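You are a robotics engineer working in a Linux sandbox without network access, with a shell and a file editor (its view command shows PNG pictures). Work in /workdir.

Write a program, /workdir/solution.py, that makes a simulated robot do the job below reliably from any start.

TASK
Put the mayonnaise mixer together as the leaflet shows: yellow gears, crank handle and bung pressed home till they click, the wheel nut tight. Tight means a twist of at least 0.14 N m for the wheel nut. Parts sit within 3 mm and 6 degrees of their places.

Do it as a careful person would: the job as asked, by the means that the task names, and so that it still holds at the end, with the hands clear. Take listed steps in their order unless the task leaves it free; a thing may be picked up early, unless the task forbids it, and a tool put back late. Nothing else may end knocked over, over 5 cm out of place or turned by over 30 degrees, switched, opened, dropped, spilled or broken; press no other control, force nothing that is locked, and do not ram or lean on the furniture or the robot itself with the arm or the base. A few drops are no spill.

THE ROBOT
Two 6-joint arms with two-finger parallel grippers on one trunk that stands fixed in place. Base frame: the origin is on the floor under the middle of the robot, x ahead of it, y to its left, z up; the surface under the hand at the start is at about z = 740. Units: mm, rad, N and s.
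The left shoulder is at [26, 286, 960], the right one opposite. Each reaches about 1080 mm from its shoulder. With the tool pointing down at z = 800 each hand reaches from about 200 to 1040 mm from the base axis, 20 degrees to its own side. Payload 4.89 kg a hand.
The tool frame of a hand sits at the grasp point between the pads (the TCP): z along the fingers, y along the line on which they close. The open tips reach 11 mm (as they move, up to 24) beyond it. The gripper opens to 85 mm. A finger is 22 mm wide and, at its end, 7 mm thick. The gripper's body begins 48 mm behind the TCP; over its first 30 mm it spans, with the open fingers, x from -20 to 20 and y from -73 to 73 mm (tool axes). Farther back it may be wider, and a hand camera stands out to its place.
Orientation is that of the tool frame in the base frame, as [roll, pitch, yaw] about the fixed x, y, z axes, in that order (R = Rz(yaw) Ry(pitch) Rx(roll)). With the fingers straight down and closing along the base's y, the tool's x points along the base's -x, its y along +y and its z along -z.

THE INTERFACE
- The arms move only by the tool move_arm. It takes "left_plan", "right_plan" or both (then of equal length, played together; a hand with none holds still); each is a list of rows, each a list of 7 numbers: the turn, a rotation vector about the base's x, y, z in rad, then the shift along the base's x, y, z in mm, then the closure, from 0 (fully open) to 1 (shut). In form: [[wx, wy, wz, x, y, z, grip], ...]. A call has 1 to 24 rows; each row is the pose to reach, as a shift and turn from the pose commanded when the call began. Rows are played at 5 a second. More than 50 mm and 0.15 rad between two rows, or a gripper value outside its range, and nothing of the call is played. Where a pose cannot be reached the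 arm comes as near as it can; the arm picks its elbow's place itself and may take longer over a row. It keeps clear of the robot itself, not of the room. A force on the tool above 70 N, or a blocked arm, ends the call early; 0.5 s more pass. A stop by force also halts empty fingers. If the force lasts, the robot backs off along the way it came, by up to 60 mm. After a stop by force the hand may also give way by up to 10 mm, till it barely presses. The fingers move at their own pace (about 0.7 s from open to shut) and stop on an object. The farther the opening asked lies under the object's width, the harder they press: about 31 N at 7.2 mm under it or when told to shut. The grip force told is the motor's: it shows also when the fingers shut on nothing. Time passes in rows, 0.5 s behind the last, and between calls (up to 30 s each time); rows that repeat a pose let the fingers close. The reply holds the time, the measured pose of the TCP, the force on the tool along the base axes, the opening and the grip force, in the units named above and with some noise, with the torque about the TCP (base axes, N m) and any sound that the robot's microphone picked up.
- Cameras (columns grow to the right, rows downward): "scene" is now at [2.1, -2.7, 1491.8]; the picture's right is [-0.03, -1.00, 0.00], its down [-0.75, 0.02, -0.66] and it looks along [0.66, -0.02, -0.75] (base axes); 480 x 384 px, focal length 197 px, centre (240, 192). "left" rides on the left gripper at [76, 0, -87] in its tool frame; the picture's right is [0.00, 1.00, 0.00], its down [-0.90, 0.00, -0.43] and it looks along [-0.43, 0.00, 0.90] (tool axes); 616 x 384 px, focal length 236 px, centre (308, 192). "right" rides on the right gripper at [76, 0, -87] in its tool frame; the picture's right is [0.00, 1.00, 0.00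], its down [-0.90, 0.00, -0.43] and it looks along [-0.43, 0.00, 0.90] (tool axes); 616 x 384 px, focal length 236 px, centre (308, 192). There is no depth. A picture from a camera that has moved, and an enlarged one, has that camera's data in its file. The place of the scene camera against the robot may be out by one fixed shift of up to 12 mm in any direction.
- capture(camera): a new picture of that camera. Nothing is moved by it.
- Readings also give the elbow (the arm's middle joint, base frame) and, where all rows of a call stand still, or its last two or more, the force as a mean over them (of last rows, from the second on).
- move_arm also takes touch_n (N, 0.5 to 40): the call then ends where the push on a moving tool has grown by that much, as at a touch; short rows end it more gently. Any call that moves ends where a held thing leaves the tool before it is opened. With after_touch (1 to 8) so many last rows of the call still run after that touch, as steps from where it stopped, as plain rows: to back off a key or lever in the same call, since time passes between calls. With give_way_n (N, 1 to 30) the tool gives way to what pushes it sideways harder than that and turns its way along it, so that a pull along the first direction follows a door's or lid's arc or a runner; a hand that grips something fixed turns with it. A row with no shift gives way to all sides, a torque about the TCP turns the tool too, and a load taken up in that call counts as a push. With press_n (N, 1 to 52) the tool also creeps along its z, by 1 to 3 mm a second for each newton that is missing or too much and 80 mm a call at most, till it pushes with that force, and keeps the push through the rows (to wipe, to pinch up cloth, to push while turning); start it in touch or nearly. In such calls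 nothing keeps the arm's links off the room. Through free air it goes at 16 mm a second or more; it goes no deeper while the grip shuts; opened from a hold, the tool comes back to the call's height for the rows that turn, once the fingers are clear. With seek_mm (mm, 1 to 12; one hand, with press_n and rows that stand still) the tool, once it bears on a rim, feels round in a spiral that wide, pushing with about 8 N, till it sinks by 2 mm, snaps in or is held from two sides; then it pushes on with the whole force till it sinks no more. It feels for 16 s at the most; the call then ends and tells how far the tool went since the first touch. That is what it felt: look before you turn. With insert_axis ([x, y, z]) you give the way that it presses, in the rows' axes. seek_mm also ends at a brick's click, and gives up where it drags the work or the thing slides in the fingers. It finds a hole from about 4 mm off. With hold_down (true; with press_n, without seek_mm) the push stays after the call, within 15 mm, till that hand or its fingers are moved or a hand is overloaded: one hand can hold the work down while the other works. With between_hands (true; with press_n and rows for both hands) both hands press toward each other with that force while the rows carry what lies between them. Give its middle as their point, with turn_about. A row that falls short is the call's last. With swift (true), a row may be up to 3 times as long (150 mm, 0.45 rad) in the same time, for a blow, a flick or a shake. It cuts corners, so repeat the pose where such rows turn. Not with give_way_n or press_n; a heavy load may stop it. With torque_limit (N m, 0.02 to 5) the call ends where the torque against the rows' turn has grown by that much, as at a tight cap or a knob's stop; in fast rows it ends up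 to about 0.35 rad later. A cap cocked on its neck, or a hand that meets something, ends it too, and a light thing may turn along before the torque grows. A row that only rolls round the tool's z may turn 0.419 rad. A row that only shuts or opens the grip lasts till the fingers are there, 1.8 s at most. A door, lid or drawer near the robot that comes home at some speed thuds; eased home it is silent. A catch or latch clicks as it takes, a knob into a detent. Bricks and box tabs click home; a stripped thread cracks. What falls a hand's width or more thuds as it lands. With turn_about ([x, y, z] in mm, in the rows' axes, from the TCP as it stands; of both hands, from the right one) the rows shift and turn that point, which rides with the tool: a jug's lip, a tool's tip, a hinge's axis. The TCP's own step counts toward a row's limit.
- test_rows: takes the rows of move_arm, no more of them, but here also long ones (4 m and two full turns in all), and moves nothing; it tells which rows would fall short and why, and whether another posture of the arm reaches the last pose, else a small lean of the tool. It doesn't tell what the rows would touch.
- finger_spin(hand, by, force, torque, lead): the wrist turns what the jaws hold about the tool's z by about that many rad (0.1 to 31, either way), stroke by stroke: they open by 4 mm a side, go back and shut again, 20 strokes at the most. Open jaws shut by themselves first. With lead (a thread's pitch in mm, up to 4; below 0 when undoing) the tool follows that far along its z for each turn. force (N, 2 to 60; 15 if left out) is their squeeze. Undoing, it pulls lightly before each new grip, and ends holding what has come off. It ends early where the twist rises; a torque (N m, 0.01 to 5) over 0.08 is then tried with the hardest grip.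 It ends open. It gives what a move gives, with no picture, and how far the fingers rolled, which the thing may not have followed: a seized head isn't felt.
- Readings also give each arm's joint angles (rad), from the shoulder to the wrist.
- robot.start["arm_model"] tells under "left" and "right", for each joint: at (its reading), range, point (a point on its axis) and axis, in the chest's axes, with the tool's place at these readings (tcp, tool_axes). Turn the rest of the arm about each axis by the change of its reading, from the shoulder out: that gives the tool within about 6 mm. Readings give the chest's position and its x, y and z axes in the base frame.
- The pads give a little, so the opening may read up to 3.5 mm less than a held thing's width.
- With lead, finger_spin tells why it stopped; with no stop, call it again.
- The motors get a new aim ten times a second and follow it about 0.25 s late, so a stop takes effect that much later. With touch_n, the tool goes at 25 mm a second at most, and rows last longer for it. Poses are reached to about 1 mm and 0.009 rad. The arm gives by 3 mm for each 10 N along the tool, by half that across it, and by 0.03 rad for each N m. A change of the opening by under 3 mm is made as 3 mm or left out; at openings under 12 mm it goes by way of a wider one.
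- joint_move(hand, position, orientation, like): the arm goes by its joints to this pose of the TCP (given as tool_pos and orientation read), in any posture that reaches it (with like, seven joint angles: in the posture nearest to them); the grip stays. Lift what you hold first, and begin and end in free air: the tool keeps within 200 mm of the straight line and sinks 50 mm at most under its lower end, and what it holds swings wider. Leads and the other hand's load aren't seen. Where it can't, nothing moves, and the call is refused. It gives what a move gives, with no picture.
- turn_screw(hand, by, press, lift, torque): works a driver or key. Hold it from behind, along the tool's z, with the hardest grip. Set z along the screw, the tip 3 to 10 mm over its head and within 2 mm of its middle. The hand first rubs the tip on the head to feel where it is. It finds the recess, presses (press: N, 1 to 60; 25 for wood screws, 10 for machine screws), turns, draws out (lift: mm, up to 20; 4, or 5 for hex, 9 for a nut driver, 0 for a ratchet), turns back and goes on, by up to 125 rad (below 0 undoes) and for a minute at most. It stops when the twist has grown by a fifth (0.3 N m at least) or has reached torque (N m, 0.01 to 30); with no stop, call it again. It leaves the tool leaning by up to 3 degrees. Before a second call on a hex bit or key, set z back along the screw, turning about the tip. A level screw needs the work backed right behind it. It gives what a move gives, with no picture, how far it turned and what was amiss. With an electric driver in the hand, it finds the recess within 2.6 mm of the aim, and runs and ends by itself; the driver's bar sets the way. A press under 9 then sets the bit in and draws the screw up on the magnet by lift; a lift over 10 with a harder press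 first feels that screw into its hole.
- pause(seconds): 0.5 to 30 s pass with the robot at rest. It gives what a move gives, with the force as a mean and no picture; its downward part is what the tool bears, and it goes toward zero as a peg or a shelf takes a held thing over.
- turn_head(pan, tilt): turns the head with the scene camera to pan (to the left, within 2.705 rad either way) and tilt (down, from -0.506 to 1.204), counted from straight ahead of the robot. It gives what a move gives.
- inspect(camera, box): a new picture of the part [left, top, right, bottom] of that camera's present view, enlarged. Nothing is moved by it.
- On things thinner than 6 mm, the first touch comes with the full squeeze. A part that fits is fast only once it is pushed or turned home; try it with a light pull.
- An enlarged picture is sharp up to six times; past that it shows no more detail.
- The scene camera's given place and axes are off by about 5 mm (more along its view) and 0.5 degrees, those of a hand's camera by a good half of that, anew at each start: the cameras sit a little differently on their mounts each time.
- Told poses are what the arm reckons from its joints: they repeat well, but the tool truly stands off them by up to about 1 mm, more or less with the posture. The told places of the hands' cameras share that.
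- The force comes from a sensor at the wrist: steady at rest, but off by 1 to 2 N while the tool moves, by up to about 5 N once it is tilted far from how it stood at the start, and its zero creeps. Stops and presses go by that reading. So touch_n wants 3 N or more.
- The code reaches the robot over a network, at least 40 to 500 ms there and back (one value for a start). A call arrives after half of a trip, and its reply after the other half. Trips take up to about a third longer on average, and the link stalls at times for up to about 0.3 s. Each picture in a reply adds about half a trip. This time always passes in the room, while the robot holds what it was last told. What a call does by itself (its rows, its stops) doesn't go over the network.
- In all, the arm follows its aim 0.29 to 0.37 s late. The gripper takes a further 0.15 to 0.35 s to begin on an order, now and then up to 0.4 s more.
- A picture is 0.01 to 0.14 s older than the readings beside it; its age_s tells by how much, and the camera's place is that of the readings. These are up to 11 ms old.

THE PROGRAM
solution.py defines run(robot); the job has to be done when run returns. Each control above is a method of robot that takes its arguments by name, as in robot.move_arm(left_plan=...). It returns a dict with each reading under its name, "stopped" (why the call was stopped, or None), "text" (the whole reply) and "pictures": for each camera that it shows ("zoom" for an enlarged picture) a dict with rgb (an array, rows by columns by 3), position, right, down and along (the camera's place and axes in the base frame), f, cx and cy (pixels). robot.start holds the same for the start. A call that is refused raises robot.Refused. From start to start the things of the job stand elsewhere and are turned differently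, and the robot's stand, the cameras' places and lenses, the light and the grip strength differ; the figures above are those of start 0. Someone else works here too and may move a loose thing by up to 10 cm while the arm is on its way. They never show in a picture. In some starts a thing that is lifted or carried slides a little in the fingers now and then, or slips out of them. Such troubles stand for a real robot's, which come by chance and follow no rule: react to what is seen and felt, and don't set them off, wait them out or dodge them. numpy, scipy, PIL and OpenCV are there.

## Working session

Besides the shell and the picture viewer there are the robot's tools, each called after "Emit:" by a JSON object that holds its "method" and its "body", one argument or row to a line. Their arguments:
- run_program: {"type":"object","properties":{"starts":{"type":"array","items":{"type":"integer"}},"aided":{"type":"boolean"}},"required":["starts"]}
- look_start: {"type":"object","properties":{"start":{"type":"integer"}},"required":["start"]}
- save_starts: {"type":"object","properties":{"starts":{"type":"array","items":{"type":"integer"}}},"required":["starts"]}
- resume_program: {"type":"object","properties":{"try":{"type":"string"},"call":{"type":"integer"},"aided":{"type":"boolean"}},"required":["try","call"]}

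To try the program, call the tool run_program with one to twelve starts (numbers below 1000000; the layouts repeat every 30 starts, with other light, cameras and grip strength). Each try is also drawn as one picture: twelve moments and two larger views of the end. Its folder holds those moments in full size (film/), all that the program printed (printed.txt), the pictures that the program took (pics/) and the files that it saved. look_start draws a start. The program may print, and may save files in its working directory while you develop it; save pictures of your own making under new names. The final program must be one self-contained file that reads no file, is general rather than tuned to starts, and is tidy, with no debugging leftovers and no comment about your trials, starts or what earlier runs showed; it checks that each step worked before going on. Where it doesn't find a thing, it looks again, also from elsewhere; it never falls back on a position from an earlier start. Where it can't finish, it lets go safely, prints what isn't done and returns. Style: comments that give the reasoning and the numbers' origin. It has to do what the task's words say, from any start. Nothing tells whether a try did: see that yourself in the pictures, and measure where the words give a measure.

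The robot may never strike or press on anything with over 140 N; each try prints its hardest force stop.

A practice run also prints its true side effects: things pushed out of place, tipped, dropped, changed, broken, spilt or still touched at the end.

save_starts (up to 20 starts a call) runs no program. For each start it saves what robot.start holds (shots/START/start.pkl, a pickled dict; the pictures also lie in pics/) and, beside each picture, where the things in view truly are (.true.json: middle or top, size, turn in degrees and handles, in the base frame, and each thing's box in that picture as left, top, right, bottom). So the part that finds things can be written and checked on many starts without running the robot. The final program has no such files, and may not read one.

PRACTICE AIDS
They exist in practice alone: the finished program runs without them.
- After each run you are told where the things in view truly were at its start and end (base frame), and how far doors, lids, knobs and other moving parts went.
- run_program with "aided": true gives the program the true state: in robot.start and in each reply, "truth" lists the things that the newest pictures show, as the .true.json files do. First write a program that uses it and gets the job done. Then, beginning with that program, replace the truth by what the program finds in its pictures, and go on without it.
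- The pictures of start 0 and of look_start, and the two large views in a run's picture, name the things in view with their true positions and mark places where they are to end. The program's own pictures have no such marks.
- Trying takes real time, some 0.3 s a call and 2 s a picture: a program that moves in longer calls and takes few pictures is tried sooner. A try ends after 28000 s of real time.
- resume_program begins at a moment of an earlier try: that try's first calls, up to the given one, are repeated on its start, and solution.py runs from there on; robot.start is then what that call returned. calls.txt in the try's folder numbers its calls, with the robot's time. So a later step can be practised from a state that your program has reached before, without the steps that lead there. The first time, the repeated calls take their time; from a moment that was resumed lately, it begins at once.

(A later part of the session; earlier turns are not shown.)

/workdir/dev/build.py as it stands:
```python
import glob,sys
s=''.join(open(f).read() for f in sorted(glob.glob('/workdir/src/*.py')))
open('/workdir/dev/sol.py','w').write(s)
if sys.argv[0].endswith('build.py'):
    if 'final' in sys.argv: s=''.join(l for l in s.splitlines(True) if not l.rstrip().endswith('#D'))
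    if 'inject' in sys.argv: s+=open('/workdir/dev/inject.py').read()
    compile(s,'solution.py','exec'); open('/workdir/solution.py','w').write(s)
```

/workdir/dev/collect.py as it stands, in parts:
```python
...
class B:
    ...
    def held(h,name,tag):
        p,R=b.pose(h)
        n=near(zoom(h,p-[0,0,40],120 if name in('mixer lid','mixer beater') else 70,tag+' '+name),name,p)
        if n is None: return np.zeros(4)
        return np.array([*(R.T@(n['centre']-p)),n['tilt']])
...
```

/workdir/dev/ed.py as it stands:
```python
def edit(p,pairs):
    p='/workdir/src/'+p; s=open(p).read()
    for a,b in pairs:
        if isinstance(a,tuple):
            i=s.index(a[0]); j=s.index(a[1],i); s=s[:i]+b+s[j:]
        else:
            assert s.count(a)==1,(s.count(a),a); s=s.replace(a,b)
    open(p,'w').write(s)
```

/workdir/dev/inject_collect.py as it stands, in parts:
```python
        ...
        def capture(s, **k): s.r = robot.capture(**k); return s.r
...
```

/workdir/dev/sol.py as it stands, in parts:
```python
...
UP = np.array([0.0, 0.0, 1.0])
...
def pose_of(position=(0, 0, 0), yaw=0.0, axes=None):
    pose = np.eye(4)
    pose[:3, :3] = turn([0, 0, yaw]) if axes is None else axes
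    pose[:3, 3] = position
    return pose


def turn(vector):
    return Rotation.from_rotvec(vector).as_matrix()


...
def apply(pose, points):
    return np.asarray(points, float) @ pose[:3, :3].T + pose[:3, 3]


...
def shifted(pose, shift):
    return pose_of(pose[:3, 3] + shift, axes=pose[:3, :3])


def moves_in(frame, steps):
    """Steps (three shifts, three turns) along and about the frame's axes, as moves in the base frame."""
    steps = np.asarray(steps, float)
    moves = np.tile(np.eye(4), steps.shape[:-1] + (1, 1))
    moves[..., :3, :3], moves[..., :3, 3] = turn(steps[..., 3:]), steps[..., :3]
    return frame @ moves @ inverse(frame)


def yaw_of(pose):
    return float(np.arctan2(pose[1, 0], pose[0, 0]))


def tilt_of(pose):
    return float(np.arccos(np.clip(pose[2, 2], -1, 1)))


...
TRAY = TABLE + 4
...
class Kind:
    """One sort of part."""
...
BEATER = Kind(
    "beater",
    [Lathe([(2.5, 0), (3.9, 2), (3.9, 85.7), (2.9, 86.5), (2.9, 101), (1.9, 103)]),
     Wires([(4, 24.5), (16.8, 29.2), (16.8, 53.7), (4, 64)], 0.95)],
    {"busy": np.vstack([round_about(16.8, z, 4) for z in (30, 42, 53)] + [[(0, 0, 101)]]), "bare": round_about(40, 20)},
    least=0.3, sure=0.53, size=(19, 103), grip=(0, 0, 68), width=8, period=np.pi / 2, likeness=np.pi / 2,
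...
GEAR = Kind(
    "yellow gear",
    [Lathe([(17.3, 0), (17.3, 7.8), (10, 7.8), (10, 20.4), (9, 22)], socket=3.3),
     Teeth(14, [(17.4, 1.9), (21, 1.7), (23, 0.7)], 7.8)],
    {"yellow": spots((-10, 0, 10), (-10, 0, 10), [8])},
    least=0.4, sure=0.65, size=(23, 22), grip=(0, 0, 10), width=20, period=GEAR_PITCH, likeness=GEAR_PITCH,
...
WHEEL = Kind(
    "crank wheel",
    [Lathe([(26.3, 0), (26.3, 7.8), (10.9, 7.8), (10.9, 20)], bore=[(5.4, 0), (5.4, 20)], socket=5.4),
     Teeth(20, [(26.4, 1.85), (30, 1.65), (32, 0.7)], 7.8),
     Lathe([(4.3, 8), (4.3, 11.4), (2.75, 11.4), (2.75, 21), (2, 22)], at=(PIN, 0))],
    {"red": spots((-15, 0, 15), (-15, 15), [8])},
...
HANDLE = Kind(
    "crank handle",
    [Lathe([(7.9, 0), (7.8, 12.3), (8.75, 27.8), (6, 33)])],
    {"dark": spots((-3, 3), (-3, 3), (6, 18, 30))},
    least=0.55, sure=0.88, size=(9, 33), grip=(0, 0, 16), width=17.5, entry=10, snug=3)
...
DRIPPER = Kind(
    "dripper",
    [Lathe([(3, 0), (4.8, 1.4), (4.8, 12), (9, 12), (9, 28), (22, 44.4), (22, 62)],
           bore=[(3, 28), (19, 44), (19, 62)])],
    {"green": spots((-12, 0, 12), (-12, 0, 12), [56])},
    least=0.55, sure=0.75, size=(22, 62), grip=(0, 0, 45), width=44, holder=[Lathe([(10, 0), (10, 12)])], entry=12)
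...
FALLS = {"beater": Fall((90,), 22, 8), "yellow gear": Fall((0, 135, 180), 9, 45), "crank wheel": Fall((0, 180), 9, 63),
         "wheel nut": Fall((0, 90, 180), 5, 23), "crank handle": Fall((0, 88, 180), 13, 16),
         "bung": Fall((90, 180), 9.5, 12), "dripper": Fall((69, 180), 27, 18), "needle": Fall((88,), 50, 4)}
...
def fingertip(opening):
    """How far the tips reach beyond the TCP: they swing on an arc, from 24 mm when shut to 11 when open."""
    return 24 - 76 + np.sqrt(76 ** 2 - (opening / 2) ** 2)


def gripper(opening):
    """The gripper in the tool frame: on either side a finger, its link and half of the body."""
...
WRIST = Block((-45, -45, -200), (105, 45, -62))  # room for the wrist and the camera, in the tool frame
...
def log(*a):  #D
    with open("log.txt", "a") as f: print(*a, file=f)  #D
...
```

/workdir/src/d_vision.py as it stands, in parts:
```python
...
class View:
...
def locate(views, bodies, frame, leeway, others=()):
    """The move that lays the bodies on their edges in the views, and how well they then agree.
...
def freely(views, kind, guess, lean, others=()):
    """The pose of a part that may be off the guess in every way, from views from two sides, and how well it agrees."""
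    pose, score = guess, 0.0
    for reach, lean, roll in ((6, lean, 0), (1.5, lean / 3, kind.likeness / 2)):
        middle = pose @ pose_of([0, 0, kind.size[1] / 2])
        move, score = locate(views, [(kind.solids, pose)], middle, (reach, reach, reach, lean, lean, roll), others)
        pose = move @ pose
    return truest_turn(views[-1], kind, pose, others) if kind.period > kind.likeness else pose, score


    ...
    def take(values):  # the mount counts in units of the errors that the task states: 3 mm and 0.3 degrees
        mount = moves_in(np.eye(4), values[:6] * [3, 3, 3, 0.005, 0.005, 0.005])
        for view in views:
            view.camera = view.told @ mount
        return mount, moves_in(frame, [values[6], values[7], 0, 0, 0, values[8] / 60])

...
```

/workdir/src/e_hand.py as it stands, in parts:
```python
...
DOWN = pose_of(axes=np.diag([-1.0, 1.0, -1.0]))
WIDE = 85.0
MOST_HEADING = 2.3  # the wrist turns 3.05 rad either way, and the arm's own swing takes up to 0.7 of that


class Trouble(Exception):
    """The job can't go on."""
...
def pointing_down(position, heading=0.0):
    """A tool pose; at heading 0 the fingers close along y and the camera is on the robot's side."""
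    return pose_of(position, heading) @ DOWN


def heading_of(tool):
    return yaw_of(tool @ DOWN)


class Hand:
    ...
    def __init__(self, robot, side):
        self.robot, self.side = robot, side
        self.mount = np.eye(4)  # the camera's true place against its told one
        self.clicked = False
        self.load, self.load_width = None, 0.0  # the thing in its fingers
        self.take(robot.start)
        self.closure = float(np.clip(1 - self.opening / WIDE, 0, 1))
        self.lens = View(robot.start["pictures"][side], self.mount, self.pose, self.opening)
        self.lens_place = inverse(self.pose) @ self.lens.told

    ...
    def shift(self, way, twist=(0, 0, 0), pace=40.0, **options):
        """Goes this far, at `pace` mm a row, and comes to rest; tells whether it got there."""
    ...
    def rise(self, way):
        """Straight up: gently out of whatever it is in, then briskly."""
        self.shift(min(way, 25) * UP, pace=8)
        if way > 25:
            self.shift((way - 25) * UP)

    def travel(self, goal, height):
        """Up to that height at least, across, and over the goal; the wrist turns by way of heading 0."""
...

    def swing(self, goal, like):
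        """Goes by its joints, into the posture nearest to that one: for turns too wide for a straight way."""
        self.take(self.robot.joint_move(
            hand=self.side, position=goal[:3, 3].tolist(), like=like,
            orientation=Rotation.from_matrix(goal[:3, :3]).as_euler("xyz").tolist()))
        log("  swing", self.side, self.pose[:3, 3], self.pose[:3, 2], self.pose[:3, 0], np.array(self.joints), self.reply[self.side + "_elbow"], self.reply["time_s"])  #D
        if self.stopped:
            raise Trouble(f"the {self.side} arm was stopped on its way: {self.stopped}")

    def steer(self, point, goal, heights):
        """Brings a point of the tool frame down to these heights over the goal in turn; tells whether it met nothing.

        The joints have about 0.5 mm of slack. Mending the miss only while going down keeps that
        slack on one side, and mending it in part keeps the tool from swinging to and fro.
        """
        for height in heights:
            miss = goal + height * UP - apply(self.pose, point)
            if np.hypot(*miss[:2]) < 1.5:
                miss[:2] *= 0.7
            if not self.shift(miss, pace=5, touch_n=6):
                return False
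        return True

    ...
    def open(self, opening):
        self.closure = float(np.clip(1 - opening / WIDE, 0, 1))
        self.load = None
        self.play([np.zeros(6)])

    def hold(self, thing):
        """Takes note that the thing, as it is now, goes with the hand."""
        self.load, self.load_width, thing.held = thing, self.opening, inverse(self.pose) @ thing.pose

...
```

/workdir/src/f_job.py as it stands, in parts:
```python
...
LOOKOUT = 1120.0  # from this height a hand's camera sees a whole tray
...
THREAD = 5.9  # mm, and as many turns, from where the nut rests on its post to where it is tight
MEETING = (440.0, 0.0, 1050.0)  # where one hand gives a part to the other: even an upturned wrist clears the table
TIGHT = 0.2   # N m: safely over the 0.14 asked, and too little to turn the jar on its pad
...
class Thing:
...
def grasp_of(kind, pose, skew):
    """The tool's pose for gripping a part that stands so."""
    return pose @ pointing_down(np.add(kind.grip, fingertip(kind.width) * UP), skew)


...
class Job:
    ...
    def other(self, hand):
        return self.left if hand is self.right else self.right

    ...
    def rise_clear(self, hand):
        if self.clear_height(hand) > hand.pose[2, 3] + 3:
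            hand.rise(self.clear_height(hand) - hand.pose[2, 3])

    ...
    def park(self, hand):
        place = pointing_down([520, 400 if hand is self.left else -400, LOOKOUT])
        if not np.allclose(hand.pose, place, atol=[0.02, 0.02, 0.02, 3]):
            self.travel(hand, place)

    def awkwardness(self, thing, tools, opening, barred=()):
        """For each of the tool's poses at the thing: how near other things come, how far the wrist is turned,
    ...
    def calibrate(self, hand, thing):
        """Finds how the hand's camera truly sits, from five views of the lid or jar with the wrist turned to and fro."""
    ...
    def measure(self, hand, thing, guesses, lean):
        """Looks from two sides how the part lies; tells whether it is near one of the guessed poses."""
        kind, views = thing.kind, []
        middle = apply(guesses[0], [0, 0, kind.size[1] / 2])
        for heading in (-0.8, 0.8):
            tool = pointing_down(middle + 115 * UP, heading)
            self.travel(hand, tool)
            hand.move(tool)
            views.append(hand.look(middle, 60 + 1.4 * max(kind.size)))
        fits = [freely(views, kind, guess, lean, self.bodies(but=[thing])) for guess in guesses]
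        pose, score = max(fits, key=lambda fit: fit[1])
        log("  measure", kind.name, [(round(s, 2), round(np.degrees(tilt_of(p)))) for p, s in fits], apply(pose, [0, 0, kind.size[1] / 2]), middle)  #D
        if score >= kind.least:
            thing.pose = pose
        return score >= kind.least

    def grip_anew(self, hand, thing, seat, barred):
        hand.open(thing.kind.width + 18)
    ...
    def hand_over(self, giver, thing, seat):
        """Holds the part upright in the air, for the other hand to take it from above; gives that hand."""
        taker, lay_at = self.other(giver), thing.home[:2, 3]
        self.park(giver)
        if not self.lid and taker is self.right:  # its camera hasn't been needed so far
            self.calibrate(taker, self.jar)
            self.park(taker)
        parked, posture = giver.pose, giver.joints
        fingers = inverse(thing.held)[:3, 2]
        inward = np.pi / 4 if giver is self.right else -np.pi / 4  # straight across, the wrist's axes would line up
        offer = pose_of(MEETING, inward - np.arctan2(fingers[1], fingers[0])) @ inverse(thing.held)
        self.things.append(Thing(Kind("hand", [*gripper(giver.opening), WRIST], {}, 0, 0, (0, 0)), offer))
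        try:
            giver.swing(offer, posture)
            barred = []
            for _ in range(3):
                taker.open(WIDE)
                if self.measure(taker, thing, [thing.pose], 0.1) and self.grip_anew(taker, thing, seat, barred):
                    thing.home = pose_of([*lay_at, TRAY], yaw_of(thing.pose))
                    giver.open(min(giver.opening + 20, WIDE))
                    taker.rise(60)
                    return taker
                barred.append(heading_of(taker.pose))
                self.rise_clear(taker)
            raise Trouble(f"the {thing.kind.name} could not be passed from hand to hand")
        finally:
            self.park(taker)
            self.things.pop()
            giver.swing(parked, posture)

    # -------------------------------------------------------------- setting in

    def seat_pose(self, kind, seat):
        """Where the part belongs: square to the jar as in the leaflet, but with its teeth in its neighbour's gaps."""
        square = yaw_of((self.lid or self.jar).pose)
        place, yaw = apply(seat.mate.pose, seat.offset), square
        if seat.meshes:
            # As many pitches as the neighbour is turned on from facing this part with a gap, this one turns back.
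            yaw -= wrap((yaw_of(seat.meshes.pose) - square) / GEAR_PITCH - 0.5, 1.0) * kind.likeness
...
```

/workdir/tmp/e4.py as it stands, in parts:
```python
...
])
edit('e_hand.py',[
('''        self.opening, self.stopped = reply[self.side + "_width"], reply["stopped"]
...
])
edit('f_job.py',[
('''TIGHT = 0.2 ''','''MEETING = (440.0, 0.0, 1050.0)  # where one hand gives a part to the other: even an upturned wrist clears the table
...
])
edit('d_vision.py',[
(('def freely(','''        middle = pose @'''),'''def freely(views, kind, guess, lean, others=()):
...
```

```bash
cd /workdir && cat > tmp/e5.py <<'E'
import sys; sys.path.insert(0,'/workdir/dev')
from ed import edit
edit('e_hand.py',[
(('''    def swing(self''','''    def steer(self'''),'''    def swing(self, start, posture, angles):
        """From that pose and posture, turns joint 6 alone to these angles in turn: the tool swings inward and up."""
        axis = self.inward * pose_of(yaw=self.inward * posture[0])[:3, 0]
        wrist = pose_of(apply(start, [0, 0, -WRIST_LENGTH]))
        for angle in angles:
            goal = moves_in(wrist, [0, 0, 0, *(angle * axis)]) @ start
            self.take(self.robot.joint_move(
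                hand=self.side, position=goal[:3, 3].tolist(), like=[*posture[:5], posture[5] - angle, posture[6]],
                orientation=Rotation.from_matrix(goal[:3, :3]).as_euler("xyz").tolist()))
            log("  swing", self.side, self.pose[:3, 3], self.pose[:3, 2], self.pose[:3, 0], np.array(self.joints), self.reply[self.side + "_elbow"], self.reply["time_s"])  #D
            if self.stopped:
                raise Trouble(f"the {self.side} arm was stopped on its way: {self.stopped}")

'''),
('''WIDE = 85.0
''','''WIDE = 85.0
WRIST_LENGTH = 242.0  # from the TCP back to the axis of joint 6, by the arm's model
'''),
('''        self.robot, self.side = robot, side
''','''        self.robot, self.side = robot, side
        self.inward = 1 if side == "right" else -1  # the sign of y toward the other arm, its mirror image
'''),
])
edit('f_job.py',[
(('''        taker, lay_at = self.other''','''    # -------------------------------------------------------------- setting in'''),'''        taker = self.other(giver)
        if not self.lid and taker is self.right:  # its camera hasn't been needed so far
            self.park(giver)
            self.calibrate(taker, self.jar)
            self.park(taker)
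        # The part's top has to point inward, square to the arm, for the swing to set it upright.
        place = pointing_down([470, -170 * giver.inward, 960])
        self.travel(giver, place)
        heading = giver.inward * (giver.joints[0] - np.copysign(np.pi / 2, thing.held[0, 2]))
        giver.move(pointing_down(place[:3, 3], heading))
        start, posture, tilt = giver.pose, giver.joints, tilt_of(thing.pose)
        giver.swing(start, posture, (tilt / 2, tilt))  # in halves, as the tool may stray only 200 mm from straight
        swung = giver.pose
        try:
            if tilt > 2:  # it has swung up out of the other's reach
                giver.shift(MEETING - thing.pose[:3, 3])
            self.take_from(giver, thing, seat)
            return taker
        finally:
            self.park(taker)
            if tilt > 2:
                giver.move(swung)
            giver.swing(start, posture, (tilt / 2, 0))
            self.park(giver)

    def take_from(self, giver, thing, seat):
        taker, lay_at, barred = self.other(giver), thing.home[:2, 3], []
        self.things.append(Thing(Kind("hand", [*gripper(giver.opening), WRIST], {}, 0, 0, (0, 0)), giver.pose))
        try:
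            for _ in range(3):
                taker.open(WIDE)
                if self.measure(taker, thing, [thing.pose], 0.1) and self.grip_anew(taker, thing, seat, barred):
                    thing.home = pose_of([*lay_at, TRAY], yaw_of(thing.pose))
                    giver.open(min(giver.opening + 20, WIDE))
                    taker.rise(60)
                    return
                barred.append(heading_of(taker.pose))
                self.rise_clear(taker)
            raise Trouble(f"the {thing.kind.name} could not be passed from hand to hand")
        finally:
            self.things.pop()

'''),
('''MEETING = (440.0, 0.0, 1050.0)''','''MEETING = (400.0, 0.0, 1170.0)'''),
('''pointing_down([520, 400 if hand is self.left else -400, LOOKOUT])''','''pointing_down([520, -400 * hand.inward, LOOKOUT])'''),
('''        if score >= kind.least:
            thing.pose = pose
        return score >= kind.least

    def grip_anew''','''        if score < max(kind.least, 0.4):  # so free a fit agrees that well with a tray's rim
            return False
        thing.pose = pose
        return True

    def grip_anew'''),
])
edit('d_vision.py',[
('''    for reach, lean, roll in ((6, lean, 0), (1.5, lean / 3, kind.likeness / 2)):
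        middle = pose @ pose_of([0, 0, kind.size[1] / 2])
        move, score = locate(views, [(kind.solids, pose)], middle, (reach, reach, reach, lean, lean, roll), others)
''','''    rough = (6, 6, max(6, kind.size[1] / 5), lean, lean, 0)
    for leeway in (rough, (1.5, 1.5, 1.5, lean / 3, lean / 3, kind.likeness / 2)):
        move, score = locate(views, [(kind.solids, pose)], pose @ pose_of([0, 0, kind.size[1] / 2]), leeway, others)
'''),
])
E
python tmp/e5.py; cat > dev/inject.py <<'E'


def assemble(self):
    left, right = self.left, self.right
    self.park(right); self.park(left)
    for giver in (right, left):
        taker = self.other(giver)
        for tilt in (69, 90, 135, 180):
            for cam in (1, -1):
                kind = {69: DRIPPER, 90: BEATER if cam > 0 else HANDLE, 135: GEAR, 180: WHEEL}[tilt]; fall = FALLS[kind.name]
                log("TRY", giver.side, tilt, cam)
                t = np.radians(tilt); axes = turn([0, cam * t, 0]); level = np.sin(t)
                giver.open(fall.width)
                tips = giver.pose[:3, 3] - fingertip(fall.width) * UP
                pose = pose_of(tips + 4 * level * UP - axes[:, 2] * (fall.reach - 11 * level), axes=axes)
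                thing = Thing(kind, pose, home=pose); self.things = [thing]; self.lid = True
                giver.hold(thing); giver.load_width = 0
                try:
                    self.hand_over(giver, thing, None)
                except (right.robot.Refused, Trouble) as e:
                    log("   refused", e); return
def take_from(self, giver, thing, seat):
    taker = self.other(giver); kind = thing.kind
    log("   part", thing.pose[:3, 3], round(np.degrees(tilt_of(thing.pose)), 1))
    self.things.append(Thing(Kind("hand", [*gripper(giver.opening), WRIST], {}, 0, 0, (0, 0)), giver.pose))
    taker.open(kind.width + 18)
    for heading in (-0.8, 0.8):
        tool = pointing_down(thing.middle + 115 * UP, heading)
        self.travel(taker, tool); taker.move(tool)
        log("   look", taker.pose[:3, 3] - tool[:3, 3], taker.stopped)
    grasps = [grasp_of(kind, thing.pose, s) for s in np.arange(-36, 36) * np.pi / 36]
    grasp = grasps[self.awkwardness(thing, grasps, kind.width + 18).argmin()]
    taker.move(shifted(grasp, (taker.pose[2, 3] - grasp[2, 3]) * UP))
    ok = taker.steer(np.zeros(3), grasp[:3, 3], (12, 0))
    log("   grasp", ok, round(heading_of(grasp), 2), taker.pose[:3, 3] - grasp[:3, 3], taker.stopped, taker.reply["text"][:0])
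    giver.robot.capture(camera="scene")
    giver.open(min(giver.opening + 20, WIDE)); log("   giver", giver.pose[:3, 3], giver.stopped)
    taker.rise(60); self.things.pop()
Job.assemble = assemble; Job.take_from = take_from
E
python dev/build.py inject
```

```text
(no output)
```

Emit:
{"method": "run_program", "body": {
  "starts": [127],
  "aided": true
}}

```text
start 127: the program ran to its end; ended at 857 s after 375 calls; force stops 0; side effects: none; picture: runs/021_start127/film.png
truly, at the start (base frame, mm): mixer jar middle [567.0, 58.0, 786.0], turned 155.0 degrees; mixer beater middle [486.0, 381.0, 795.0], turned -80.0 degrees; mixer beater middle [502.0, 283.0, 795.0], turned -80.0 degrees; mixer lid middle [653.0, 349.0, 768.0], turned -80.0 degrees; crank wheel middle [603.0, -222.0, 755.0], turned -92.0 degrees; oil dripper middle [713.0, -216.0, 775.0], turned -92.0 degrees; dripper needle middle [711.0, -286.0, 784.0], turned -92.0 degrees; small gear middle [498.0, -218.0, 755.0], turned -92.0 degrees; small gear middle [494.0, -318.0, 755.0], turned -92.0 degrees; wheel nut middle [600.0, -302.0, 751.0], turned -92.0 degrees; crank handle middle [598.0, -362.0, 760.0], turned -92.0 degrees; lid bung middle [708.0, -356.0, 758.0], turned -92.0 degrees; gear tray middle [606.0, -282.0, 753.0], turned -92.0 degrees; whisk tray middle [594.0, 339.0, 751.0], turned -80.0 degrees; mixer leaflet middle [893.0, -15.0, 873.0], turned -89.0 degrees
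truly, at the end (base frame, mm): mixer jar middle [567.0, 58.0, 786.0], turned 155.0 degrees; mixer beater middle [486.0, 381.0, 795.0], turned -80.0 degrees; mixer beater middle [502.0, 283.0, 795.0], turned -80.0 degrees; mixer lid middle [653.0, 349.0, 768.0], turned -80.0 degrees; crank wheel middle [603.0, -222.0, 755.0], turned -92.0 degrees; oil dripper middle [713.0, -216.0, 775.0], turned -92.0 degrees; dripper needle middle [711.0, -286.0, 784.0], turned -92.0 degrees; small gear middle [498.0, -218.0, 755.0], turned -92.0 degrees; small gear middle [494.0, -318.0, 755.0], turned -92.0 degrees; wheel nut middle [600.0, -302.0, 751.0], turned -92.0 degrees; crank handle middle [598.0, -362.0, 760.0], turned -92.0 degrees; lid bung middle [708.0, -356.0, 758.0], turned -92.0 degrees
```

```bash
cd /workdir && sed -E 's/(swing [a-z]+ \[[^]]*\]) \[[^]]*\] \[[^]]*\] (\[[^]]*\]).*/\1 \2/' runs/021_start127/log.txt | cut -c1-200 | head -90
```

```text
TRY right 69 1
  swing right [ 434.5  -37.5 1002.9] [ 0.27  0.04  0.    2.02  2.05  0.97 -1.56]
  swing right [ 411.1   48.  1114.8] [ 0.27  0.04  0.    2.02  2.05  0.37 -1.57]
   part [ 406.23   65.78 1091.01] 0.2
   look [0.86 0.51 0.89] None
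   look [-0.84  0.51 -0.21] None
   grasp True -1.22 [ 0.53 -0.1   0.24] None 
   giver [ 411.2   47.9 1114.6] None
  swing right [ 434.3  -37.8 1002.6] [ 0.26  0.04  0.    2.02  2.05  0.96 -1.57]
  swing right [ 470.4 -169.6  959.5] [ 0.27  0.04  0.    2.02  2.05  1.57 -1.57]
TRY right 69 -1
  swing right [ 434.4  -37.4 1003.4] [0.27 0.03 0.   2.02 2.05 0.97 1.58]
  swing right [ 411.3   48.  1116.2] [0.27 0.03 0.   2.02 2.06 0.37 1.59]
   part [ 406.66   65.7  1092.3 ] 0.3
   look [ 0.42  0.03 -0.5 ] None
   look [-0.68  0.03  0.3 ] None
   grasp True -0.01 [-0.19  0.04  0.55] None 
   giver [ 411.3   47.5 1115.7] None
  swing right [ 434.   -38.1 1003.3] [0.26 0.03 0.   2.02 2.05 0.97 1.57]
  swing right [ 470.1 -170.   960.8] [0.26 0.03 0.   2.02 2.05 1.57 1.57]
TRY right 90 1
  swing right [ 425.1   -4.  1031.1] [ 0.27  0.04  0.    2.02  2.05  0.78 -1.57]
  swing right [ 406.3   64.  1203.6] [ 0.27  0.05  0.    2.04  2.18 -0.01 -1.48]
   part [ 401.23   83.24 1192.6 ] 0.4
   look [ 0.01  0.26 -0.  ] None
   look [ 0.11 -0.84  0.3 ] None
   grasp True -0.0 [-0.03  0.13 -0.6 ] None 
   giver [ 407.    64.3 1203.5] None
  swing right [ 425.4   -4.2 1031.4] [ 0.27  0.04  0.    2.02  2.05  0.79 -1.58]
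  swing right [ 470.5 -170.1  960.4] [ 0.26  0.04  0.    2.02  2.05  1.57 -1.58]
TRY right 90 -1
  swing right [ 425.2   -4.9 1031.6] [0.27 0.03 0.   2.02 2.06 0.79 1.57]
  swing right [ 406.7   63.4 1202. ] [0.26 0.03 0.   2.02 2.05 0.   1.56]
   part [ 401.49   82.27 1200.  ] 0.0
   look [-0.1  -0.37 -0.1 ] None
   look [ 0.1  -0.37  0.3 ] None
   grasp True -0.78 [0.08 0.43 0.  ] None 
   giver [ 406.6   63.5 1201.9] None
  swing right [ 425.8   -5.1 1031.1] [0.26 0.04 0.   2.02 2.05 0.78 1.56]
  swing right [ 470.  -170.3  960.3] [0.26 0.03 0.   2.02 2.05 1.57 1.56]
TRY right 135 1
  swing right [ 411.6   45.8 1109.1] [ 0.27  0.03  0.    2.03  2.08  0.4  -1.55]
  swing right [ 425.6   -4.7 1372.6] [ 0.27  0.03  0.    2.02  2.05 -0.79 -1.58]
   part [ 399.84   -0.18 1170.08] 0.2
   look [-0.35 -0.08  0.42] None
   look [-0.15 -0.38  0.32] None
   grasp True -0.01 [0.03 0.49 0.48] None 
   giver [ 403.1  -12.4 1158.7] None
  swing right [ 412.2   45.7 1108.3] [ 0.26  0.04  0.    2.03  2.08  0.39 -1.56]
  swing right [ 470.2 -170.   959.3] [ 0.26  0.03  0.    2.03  2.06  1.57 -1.58]
TRY right 135 -1
  swing right [ 411.8   46.6 1108.8] [0.27 0.04 0.   2.02 2.06 0.39 1.57]
  swing right [ 425.    -4.1 1372.7] [ 0.26  0.03  0.    2.02  2.06 -0.78  1.57]
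   part [ 399.96    0.13 1170.12] 0.4
   look [ 0.12  0.57 -0.12] None
   look [-0.08 -0.23  0.88] None
   grasp True 0.0 [-0.53  0.08 -0.26] None 
   giver [ 403.3  -11.9 1158.8] None
  swing right [ 411.8   46.3 1109.3] [0.27 0.04 0.   2.02 2.05 0.39 1.57]
  swing right [ 470.  -169.9  960.3] [0.26 0.03 0.   2.02 2.06 1.57 1.56]
TRY right 180 1
  swing right [ 407.9   62.8 1202.6] [ 0.26  0.02  0.    2.    1.89  0.   -1.71]
  swing right [ 470.  -170.6 1444. ] [ 0.26  0.03  0.    2.02  2.06 -1.57 -1.58]
   part [ 400.22   -0.11 1170.16] 0.1
   look [-0.04  0.03 -0.06] None
   look [ 0.26 -0.07 -0.06] None
   grasp True -0.01 [-0.38  0.16 -0.16] None 
   giver [ 400.3   -0.2 1162.1] None
  swing right [ 408.2   62.7 1202.5] [ 0.26  0.03  0.    2.01  1.95 -0.01 -1.66]
  swing right [ 470.1 -170.3  959.8] [ 0.26  0.03  0.    2.02  2.05  1.56 -1.58]
TRY right 180 -1
  swing right [ 406.6   63.8 1200.2] [0.27 0.03 0.   2.01 1.99 0.01 1.52]
  swing right [ 469.4 -167.3 1444.1] [ 0.26  0.04  0.    2.02  2.06 -1.56  1.56]
   part [ 400.25   -0.33 1170.16] 0.6
   look [ 0.91  0.13 -0.06] None
   look [-0.39 -0.27  0.04] None
   grasp True -0.01 [-0.55 -0.16 -0.16] None 
   giver [ 400.3   -0.2 1162. ] None
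  swing right [ 407.2   64.3 1200.3] [0.27 0.03 0.   2.   1.95 0.   1.48]
  swing right [ 470.3 -170.3  959.9] [0.27 0.03 0.   2.02 2.06 1.57 1.56]
TRY left 69 1
  swing left [ 433.8   37.9 1002.6] [ 0.27  0.03  0.    2.02  2.06  0.97 -1.57]
  swing left [ 410.8  -47.1 1115.3] [ 0.26  0.03  0.    2.02  2.06  0.37 -1.58]
   part [ 406.03  -64.89 1091.49] 0.0
   look [-0.01 -0.71  0.11] None
   look [0.09 0.29 0.01] None
   grasp True 1.22 [-0.08 -0.01 -0.04] None 
   giver [ 411.   -47.3 1115. ] None
  swing left [ 434.1   37.8 1002.9] [ 0.26  0.04  0.    2.02  2.05  0.97 -1.58]
  swing left [470.3 170.5 960.1] [ 0.26  0.03  0.    2.02  2.06  1.57 -1.58]
```

```bash
cd /workdir && grep -E 'refused|False|!' runs/021_start127/log.txt | head; grep -c 'grasp True' runs/021_start127/log.txt; cp dev/inject_drops.py dev/inject.py; python dev/build.py inject
```

```text
16
```

Emit:
{"method": "run_program", "body": {
  "starts": [126,127,128,131,132,133],
  "aided": true
}}

```text
start 126: the program ran to its end; ended at 783 s after 384 calls; force stops 0; side effects: none; picture: runs/022_start126/film.png
truly, at the start (base frame, mm): mixer jar middle [689.0, 69.0, 786.0], turned 56.0 degrees; mixer beater middle [556.0, 405.0, 795.0], turned -92.0 degrees; mixer beater middle [552.0, 305.0, 795.0], turned -92.0 degrees; mixer lid middle [714.0, 339.0, 768.0], turned -92.0 degrees; crank wheel middle [649.0, -223.0, 755.0], turned -90.0 degrees; oil dripper middle [759.0, -213.0, 775.0], turned -90.0 degrees; dripper needle middle [760.0, -283.0, 784.0], turned -90.0 degrees; small gear middle [544.0, -224.0, 755.0], turned -90.0 degrees; small gear middle [545.0, -324.0, 755.0], turned -90.0 degrees; wheel nut middle [650.0, -303.0, 751.0], turned -90.0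 degrees; crank handle middle [650.0, -363.0, 760.0], turned -90.0 degrees; lid bung middle [760.0, -353.0, 758.0], turned -90.0 degrees; whisk tray middle [654.0, 341.0, 751.0], turned -92.0 degrees; gear tray middle [655.0, -283.0, 753.0], turned -90.0 degrees; mixer leaflet middle [941.0, 58.0, 873.0], turned -92.0 degrees
truly, at the end (base frame, mm): mixer jar middle [689.0, 68.0, 786.0], turned 56.0 degrees; mixer beater middle [694.0, 75.0, 807.0], turned -37.0 degrees; mixer beater middle [670.0, 41.0, 807.0], turned 148.0 degrees; mixer lid middle [689.0, 69.0, 850.0], turned 56.0 degrees; crank wheel middle [722.0, 117.0, 853.0], turned 57.0 degrees; oil dripper middle [759.0, -214.0, 775.0], turned -90.0 degrees; dripper needle middle [760.0, -284.0, 784.0], turned -90.0 degrees; small gear middle [694.0, 75.0, 854.0], turned -62.0 degrees; small gear middle [670.0, 41.0, 854.0], turned -98.0 degrees; wheel nut middle [608.0, -265.0, 751.0], turned 55.0 degrees; crank handle middle [655.0, -362.0, 760.0], turned -90.0 degrees; lid bung middle [760.0, -354.0, 758.0], turned -90.0 degrees; whisk tray middle [654.0, 341.0, 751.0], turned -92.0 degrees; gear tray middle [655.0, -285.0, 753.0], turned -90.0 degrees
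Stopped: it found no way there; nothing moved. Not done: wheel nut, crank handle, bung, dripper, needle.

start 127: the program ran to its end; ended at 1133 s after 541 calls; force stops 0; side effects: none; picture: runs/022_start127/film.png
truly, at the start (base frame, mm): mixer jar middle [567.0, 58.0, 786.0], turned 155.0 degrees; mixer beater middle [486.0, 381.0, 795.0], turned -80.0 degrees; mixer beater middle [502.0, 283.0, 795.0], turned -80.0 degrees; mixer lid middle [653.0, 349.0, 768.0], turned -80.0 degrees; crank wheel middle [603.0, -222.0, 755.0], turned -92.0 degrees; oil dripper middle [713.0, -216.0, 775.0], turned -92.0 degrees; dripper needle middle [711.0, -286.0, 784.0], turned -92.0 degrees; small gear middle [498.0, -218.0, 755.0], turned -92.0 degrees; small gear middle [494.0, -318.0, 755.0], turned -92.0 degrees; wheel nut middle [600.0, -302.0, 751.0], turned -92.0 degrees; crank handle middle [598.0, -362.0, 760.0], turned -92.0 degrees; lid bung middle [708.0, -356.0, 758.0], turned -92.0 degrees; gear tray middle [606.0, -282.0, 753.0], turned -92.0 degrees; whisk tray middle [594.0, 339.0, 751.0], turned -80.0 degrees; mixer leaflet middle [893.0, -15.0, 873.0], turned -89.0 degrees
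truly, at the end (base frame, mm): mixer jar middle [567.0, 58.0, 786.0], turned 155.0 degrees; mixer beater middle [560.0, 62.0, 807.0], turned -115.0 degrees; mixer beater middle [598.0, 44.0, 807.0], turned -115.0 degrees; mixer lid middle [567.0, 58.0, 850.0], turned 156.0 degrees; crank wheel middle [514.0, 82.0, 853.0], turned 154.0 degrees; oil dripper middle [694.0, -275.0, 759.0], turned -111.0 degrees; dripper needle middle [711.0, -286.0, 784.0], turned -92.0 degrees; small gear middle [560.0, 62.0, 854.0], turned -114.0 degrees; small gear middle [598.0, 44.0, 854.0], turned -102.0 degrees; wheel nut middle [514.0, 82.0, 871.0], turned -97.0 degrees; crank handle middle [493.0, 92.0, 870.0], turned -10.0 degrees; lid bung middle [629.0, 61.0, 844.0], turned -91.0 degrees; whisk tray middle [594.0, 339.0, 751.0], turned -80.0 degrees; gear tray middle [606.0, -282.0, 753.0], turned -92.0 degrees
Stopped: the fallen dripper could not be gripped. Not done: dripper, needle.

start 128: the program ran to its end; ended at 386 s after 140 calls; force stops 0; side effects: none; picture: runs/022_start128/film.png
truly, at the start (base frame, mm): mixer jar middle [643.0, 109.0, 786.0], turned -42.0 degrees; mixer beater middle [542.0, 496.0, 795.0], turned -92.0 degrees; mixer beater middle [538.0, 396.0, 795.0], turned -92.0 degrees; mixer lid middle [700.0, 430.0, 768.0], turned -92.0 degrees; crank wheel middle [593.0, -122.0, 755.0], turned -92.0 degrees; oil dripper middle [703.0, -116.0, 775.0], turned -92.0 degrees; dripper needle middle [701.0, -186.0, 784.0], turned -92.0 degrees; small gear middle [488.0, -118.0, 755.0], turned -92.0 degrees; small gear middle [484.0, -218.0, 755.0], turned -92.0 degrees; wheel nut middle [590.0, -202.0, 751.0], turned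 -92.0 degrees; crank handle middle [588.0, -262.0, 760.0], turned -92.0 degrees; lid bung middle [698.0, -256.0, 758.0], turned -92.0 degrees; gear tray middle [596.0, -182.0, 753.0], turned -92.0 degrees; mixer leaflet middle [888.0, 52.0, 873.0], turned -88.0 degrees; whisk tray middle [640.0, 432.0, 751.0], turned -92.0 degrees
truly, at the end (base frame, mm): mixer jar middle [643.0, 109.0, 786.0], turned -42.0 degrees; mixer beater middle [596.0, 426.0, 757.0], turned -110.0 degrees; mixer beater middle [538.0, 396.0, 795.0], turned -92.0 degrees; mixer lid middle [703.0, 429.0, 768.0], turned -92.0 degrees; crank wheel middle [593.0, -122.0, 755.0], turned -92.0 degrees; oil dripper middle [703.0, -116.0, 775.0], turned -92.0 degrees; dripper needle middle [701.0, -186.0, 784.0], turned -92.0 degrees; small gear middle [488.0, -118.0, 755.0], turned -92.0 degrees; small gear middle [484.0, -218.0, 755.0], turned -92.0 degrees; wheel nut middle [590.0, -202.0, 751.0], turned -92.0 degrees; crank handle middle [588.0, -262.0, 760.0], turned -92.0 degrees; lid bung middle [698.0, -256.0, 758.0], turned -92.0 degrees; whisk tray middle [640.0, 432.0, 751.0], turned -92.0 degrees; gear tray middle [596.0, -182.0, 753.0], turned -92.0 degrees
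Stopped: the fallen beater could not be gripped. Not done: first beater, second beater, lid, first gear, second gear, crank wheel, wheel nut, crank handle, bung, dripper, needle.

start 131: the program ran to its end; ended at 1412 s after 583 calls; force stops 0; side effects: none; picture: runs/022_start131/film.png
truly, at the start (base frame, mm): mixer jar middle [695.0, 38.0, 786.0], turned -157.0 degrees; mixer beater middle [594.0, 399.0, 795.0], turned -94.0 degrees; mixer beater middle [588.0, 299.0, 795.0], turned -94.0 degrees; mixer lid middle [750.0, 329.0, 768.0], turned -94.0 degrees; crank wheel middle [721.0, -329.0, 755.0], turned -92.0 degrees; oil dripper middle [832.0, -323.0, 775.0], turned -92.0 degrees; dripper needle middle [829.0, -393.0, 784.0], turned -92.0 degrees; small gear middle [616.0, -325.0, 755.0], turned -92.0 degrees; small gear middle [613.0, -425.0, 755.0], turned -92.0 degrees; wheel nut middle [719.0, -409.0, 751.0], turned -92.0 degrees; crank handle middle [717.0, -469.0, 760.0], turned -92.0 degrees; lid bung middle [827.0, -463.0, 758.0], turned -92.0 degrees; gear tray middle [724.0, -389.0, 753.0], turned -92.0 degrees; whisk tray middle [690.0, 333.0, 751.0], turned -94.0 degrees
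truly, at the end (base frame, mm): mixer jar middle [695.0, 38.0, 786.0], turned -157.0 degrees; mixer beater middle [688.0, 35.0, 807.0], turned -66.0 degrees; mixer beater middle [726.0, 52.0, 807.0], turned -65.0 degrees; mixer lid middle [695.0, 38.0, 850.0], turned -157.0 degrees; crank wheel middle [641.0, 15.0, 853.0], turned -157.0 degrees; oil dripper middle [757.0, 34.0, 859.0], turned -113.0 degrees; dripper needle middle [757.0, 34.0, 874.0], turned -94.0 degrees; small gear middle [726.0, 52.0, 854.0], turned -105.0 degrees; small gear middle [688.0, 35.0, 854.0], turned -67.0 degrees; wheel nut middle [641.0, 15.0, 871.0], turned -85.0 degrees; crank handle middle [620.0, 6.0, 870.0], turned -114.0 degrees; lid bung middle [735.0, 85.0, 844.0], turned -166.0 degrees; whisk tray middle [690.0, 333.0, 751.0], turned -94.0 degrees; gear tray middle [724.0, -389.0, 753.0], turned -92.0 degrees

start 132: the program ran to its end; ended at 329 s after 158 calls; force stops 0; side effects: none; picture: runs/022_start132/film.png
truly, at the start (base frame, mm): mixer jar middle [694.0, 20.0, 786.0], turned -172.0 degrees; mixer beater middle [562.0, 349.0, 795.0], turned -92.0 degrees; mixer beater middle [558.0, 249.0, 795.0], turned -92.0 degrees; mixer lid middle [719.0, 282.0, 768.0], turned -92.0 degrees; crank wheel middle [689.0, -231.0, 755.0], turned -92.0 degrees; oil dripper middle [799.0, -224.0, 775.0], turned -92.0 degrees; dripper needle middle [797.0, -294.0, 784.0], turned -92.0 degrees; small gear middle [584.0, -227.0, 755.0], turned -92.0 degrees; small gear middle [580.0, -327.0, 755.0], turned -92.0 degrees; wheel nut middle [686.0, -311.0, 751.0], turned -92.0 degrees; crank handle middle [684.0, -371.0, 760.0], turned -92.0 degrees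; lid bung middle [794.0, -364.0, 758.0], turned -92.0 degrees; gear tray middle [692.0, -291.0, 753.0], turned -92.0 degrees; whisk tray middle [659.0, 285.0, 751.0], turned -92.0 degrees
truly, at the end (base frame, mm): mixer jar middle [694.0, 20.0, 786.0], turned -172.0 degrees; mixer beater middle [728.0, 24.0, 807.0], turned -82.0 degrees; mixer beater middle [573.0, 185.0, 758.0], turned -14.0 degrees; mixer lid middle [719.0, 282.0, 768.0], turned -92.0 degrees; crank wheel middle [689.0, -231.0, 755.0], turned -92.0 degrees; oil dripper middle [799.0, -224.0, 775.0], turned -92.0 degrees; dripper needle middle [797.0, -294.0, 784.0], turned -92.0 degrees; small gear middle [584.0, -227.0, 755.0], turned -92.0 degrees; small gear middle [580.0, -327.0, 755.0], turned -92.0 degrees; wheel nut middle [686.0, -311.0, 751.0], turned -92.0 degrees; crank handle middle [684.0, -371.0, 760.0], turned -92.0 degrees; lid bung middle [794.0, -364.0, 758.0], turned -92.0 degrees; whisk tray middle [659.0, 285.0, 751.0], turned -92.0 degrees; gear tray middle [692.0, -291.0, 753.0], turned -92.0 degrees
Stopped: the beater could not be passed from hand to hand. Not done: second beater, lid, first gear, second gear, crank wheel, wheel nut, crank handle, bung, dripper, needle.

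start 133: the program ran to its end; ended at 1245 s after 572 calls; force stops 0; side effects: none; picture: runs/022_start133/film.png
truly, at the start (base frame, mm): mixer jar middle [753.0, -32.0, 786.0], turned 35.0 degrees; mixer beater middle [610.0, 368.0, 795.0], turned -101.0 degrees; mixer beater middle [591.0, 270.0, 795.0], turned -101.0 degrees; mixer lid middle [756.0, 279.0, 768.0], turned -101.0 degrees; crank wheel middle [707.0, -304.0, 755.0], turned -93.0 degrees; oil dripper middle [818.0, -300.0, 775.0], turned -93.0 degrees; dripper needle middle [814.0, -370.0, 784.0], turned -93.0 degrees; small gear middle [602.0, -298.0, 755.0], turned -93.0 degrees; small gear middle [597.0, -398.0, 755.0], turned -93.0 degrees; wheel nut middle [703.0, -384.0, 751.0], turned -93.0 degrees; crank handle middle [700.0, -444.0, 760.0], turned -93.0 degrees; lid bung middle [810.0, -440.0, 758.0], turned -93.0 degrees; gear tray middle [709.0, -364.0, 753.0], turned -93.0 degrees; whisk tray middle [697.0, 290.0, 751.0], turned -101.0 degrees
truly, at the end (base frame, mm): mixer jar middle [753.0, -32.0, 786.0], turned 35.0 degrees; mixer beater middle [760.0, -27.0, 807.0], turned 34.0 degrees; mixer beater middle [725.0, -51.0, 807.0], turned -146.0 degrees; mixer lid middle [753.0, -32.0, 850.0], turned 35.0 degrees; crank wheel middle [801.0, 2.0, 853.0], turned 35.0 degrees; oil dripper middle [691.0, -40.0, 859.0], turned -118.0 degrees; dripper needle middle [691.0, -40.0, 874.0], turned -94.0 degrees; small gear middle [725.0, -51.0, 854.0], turned -94.0 degrees; small gear middle [760.0, -27.0, 854.0], turned -56.0 degrees; wheel nut middle [801.0, 2.0, 871.0], turned -93.0 degrees; crank handle middle [820.0, 15.0, 870.0], turned -104.0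 degrees; lid bung middle [723.0, -86.0, 844.0], turned -63.0 degrees; gear tray middle [709.0, -364.0, 753.0], turned -93.0 degrees; whisk tray middle [697.0, 290.0, 751.0], turned -101.0 degrees
```

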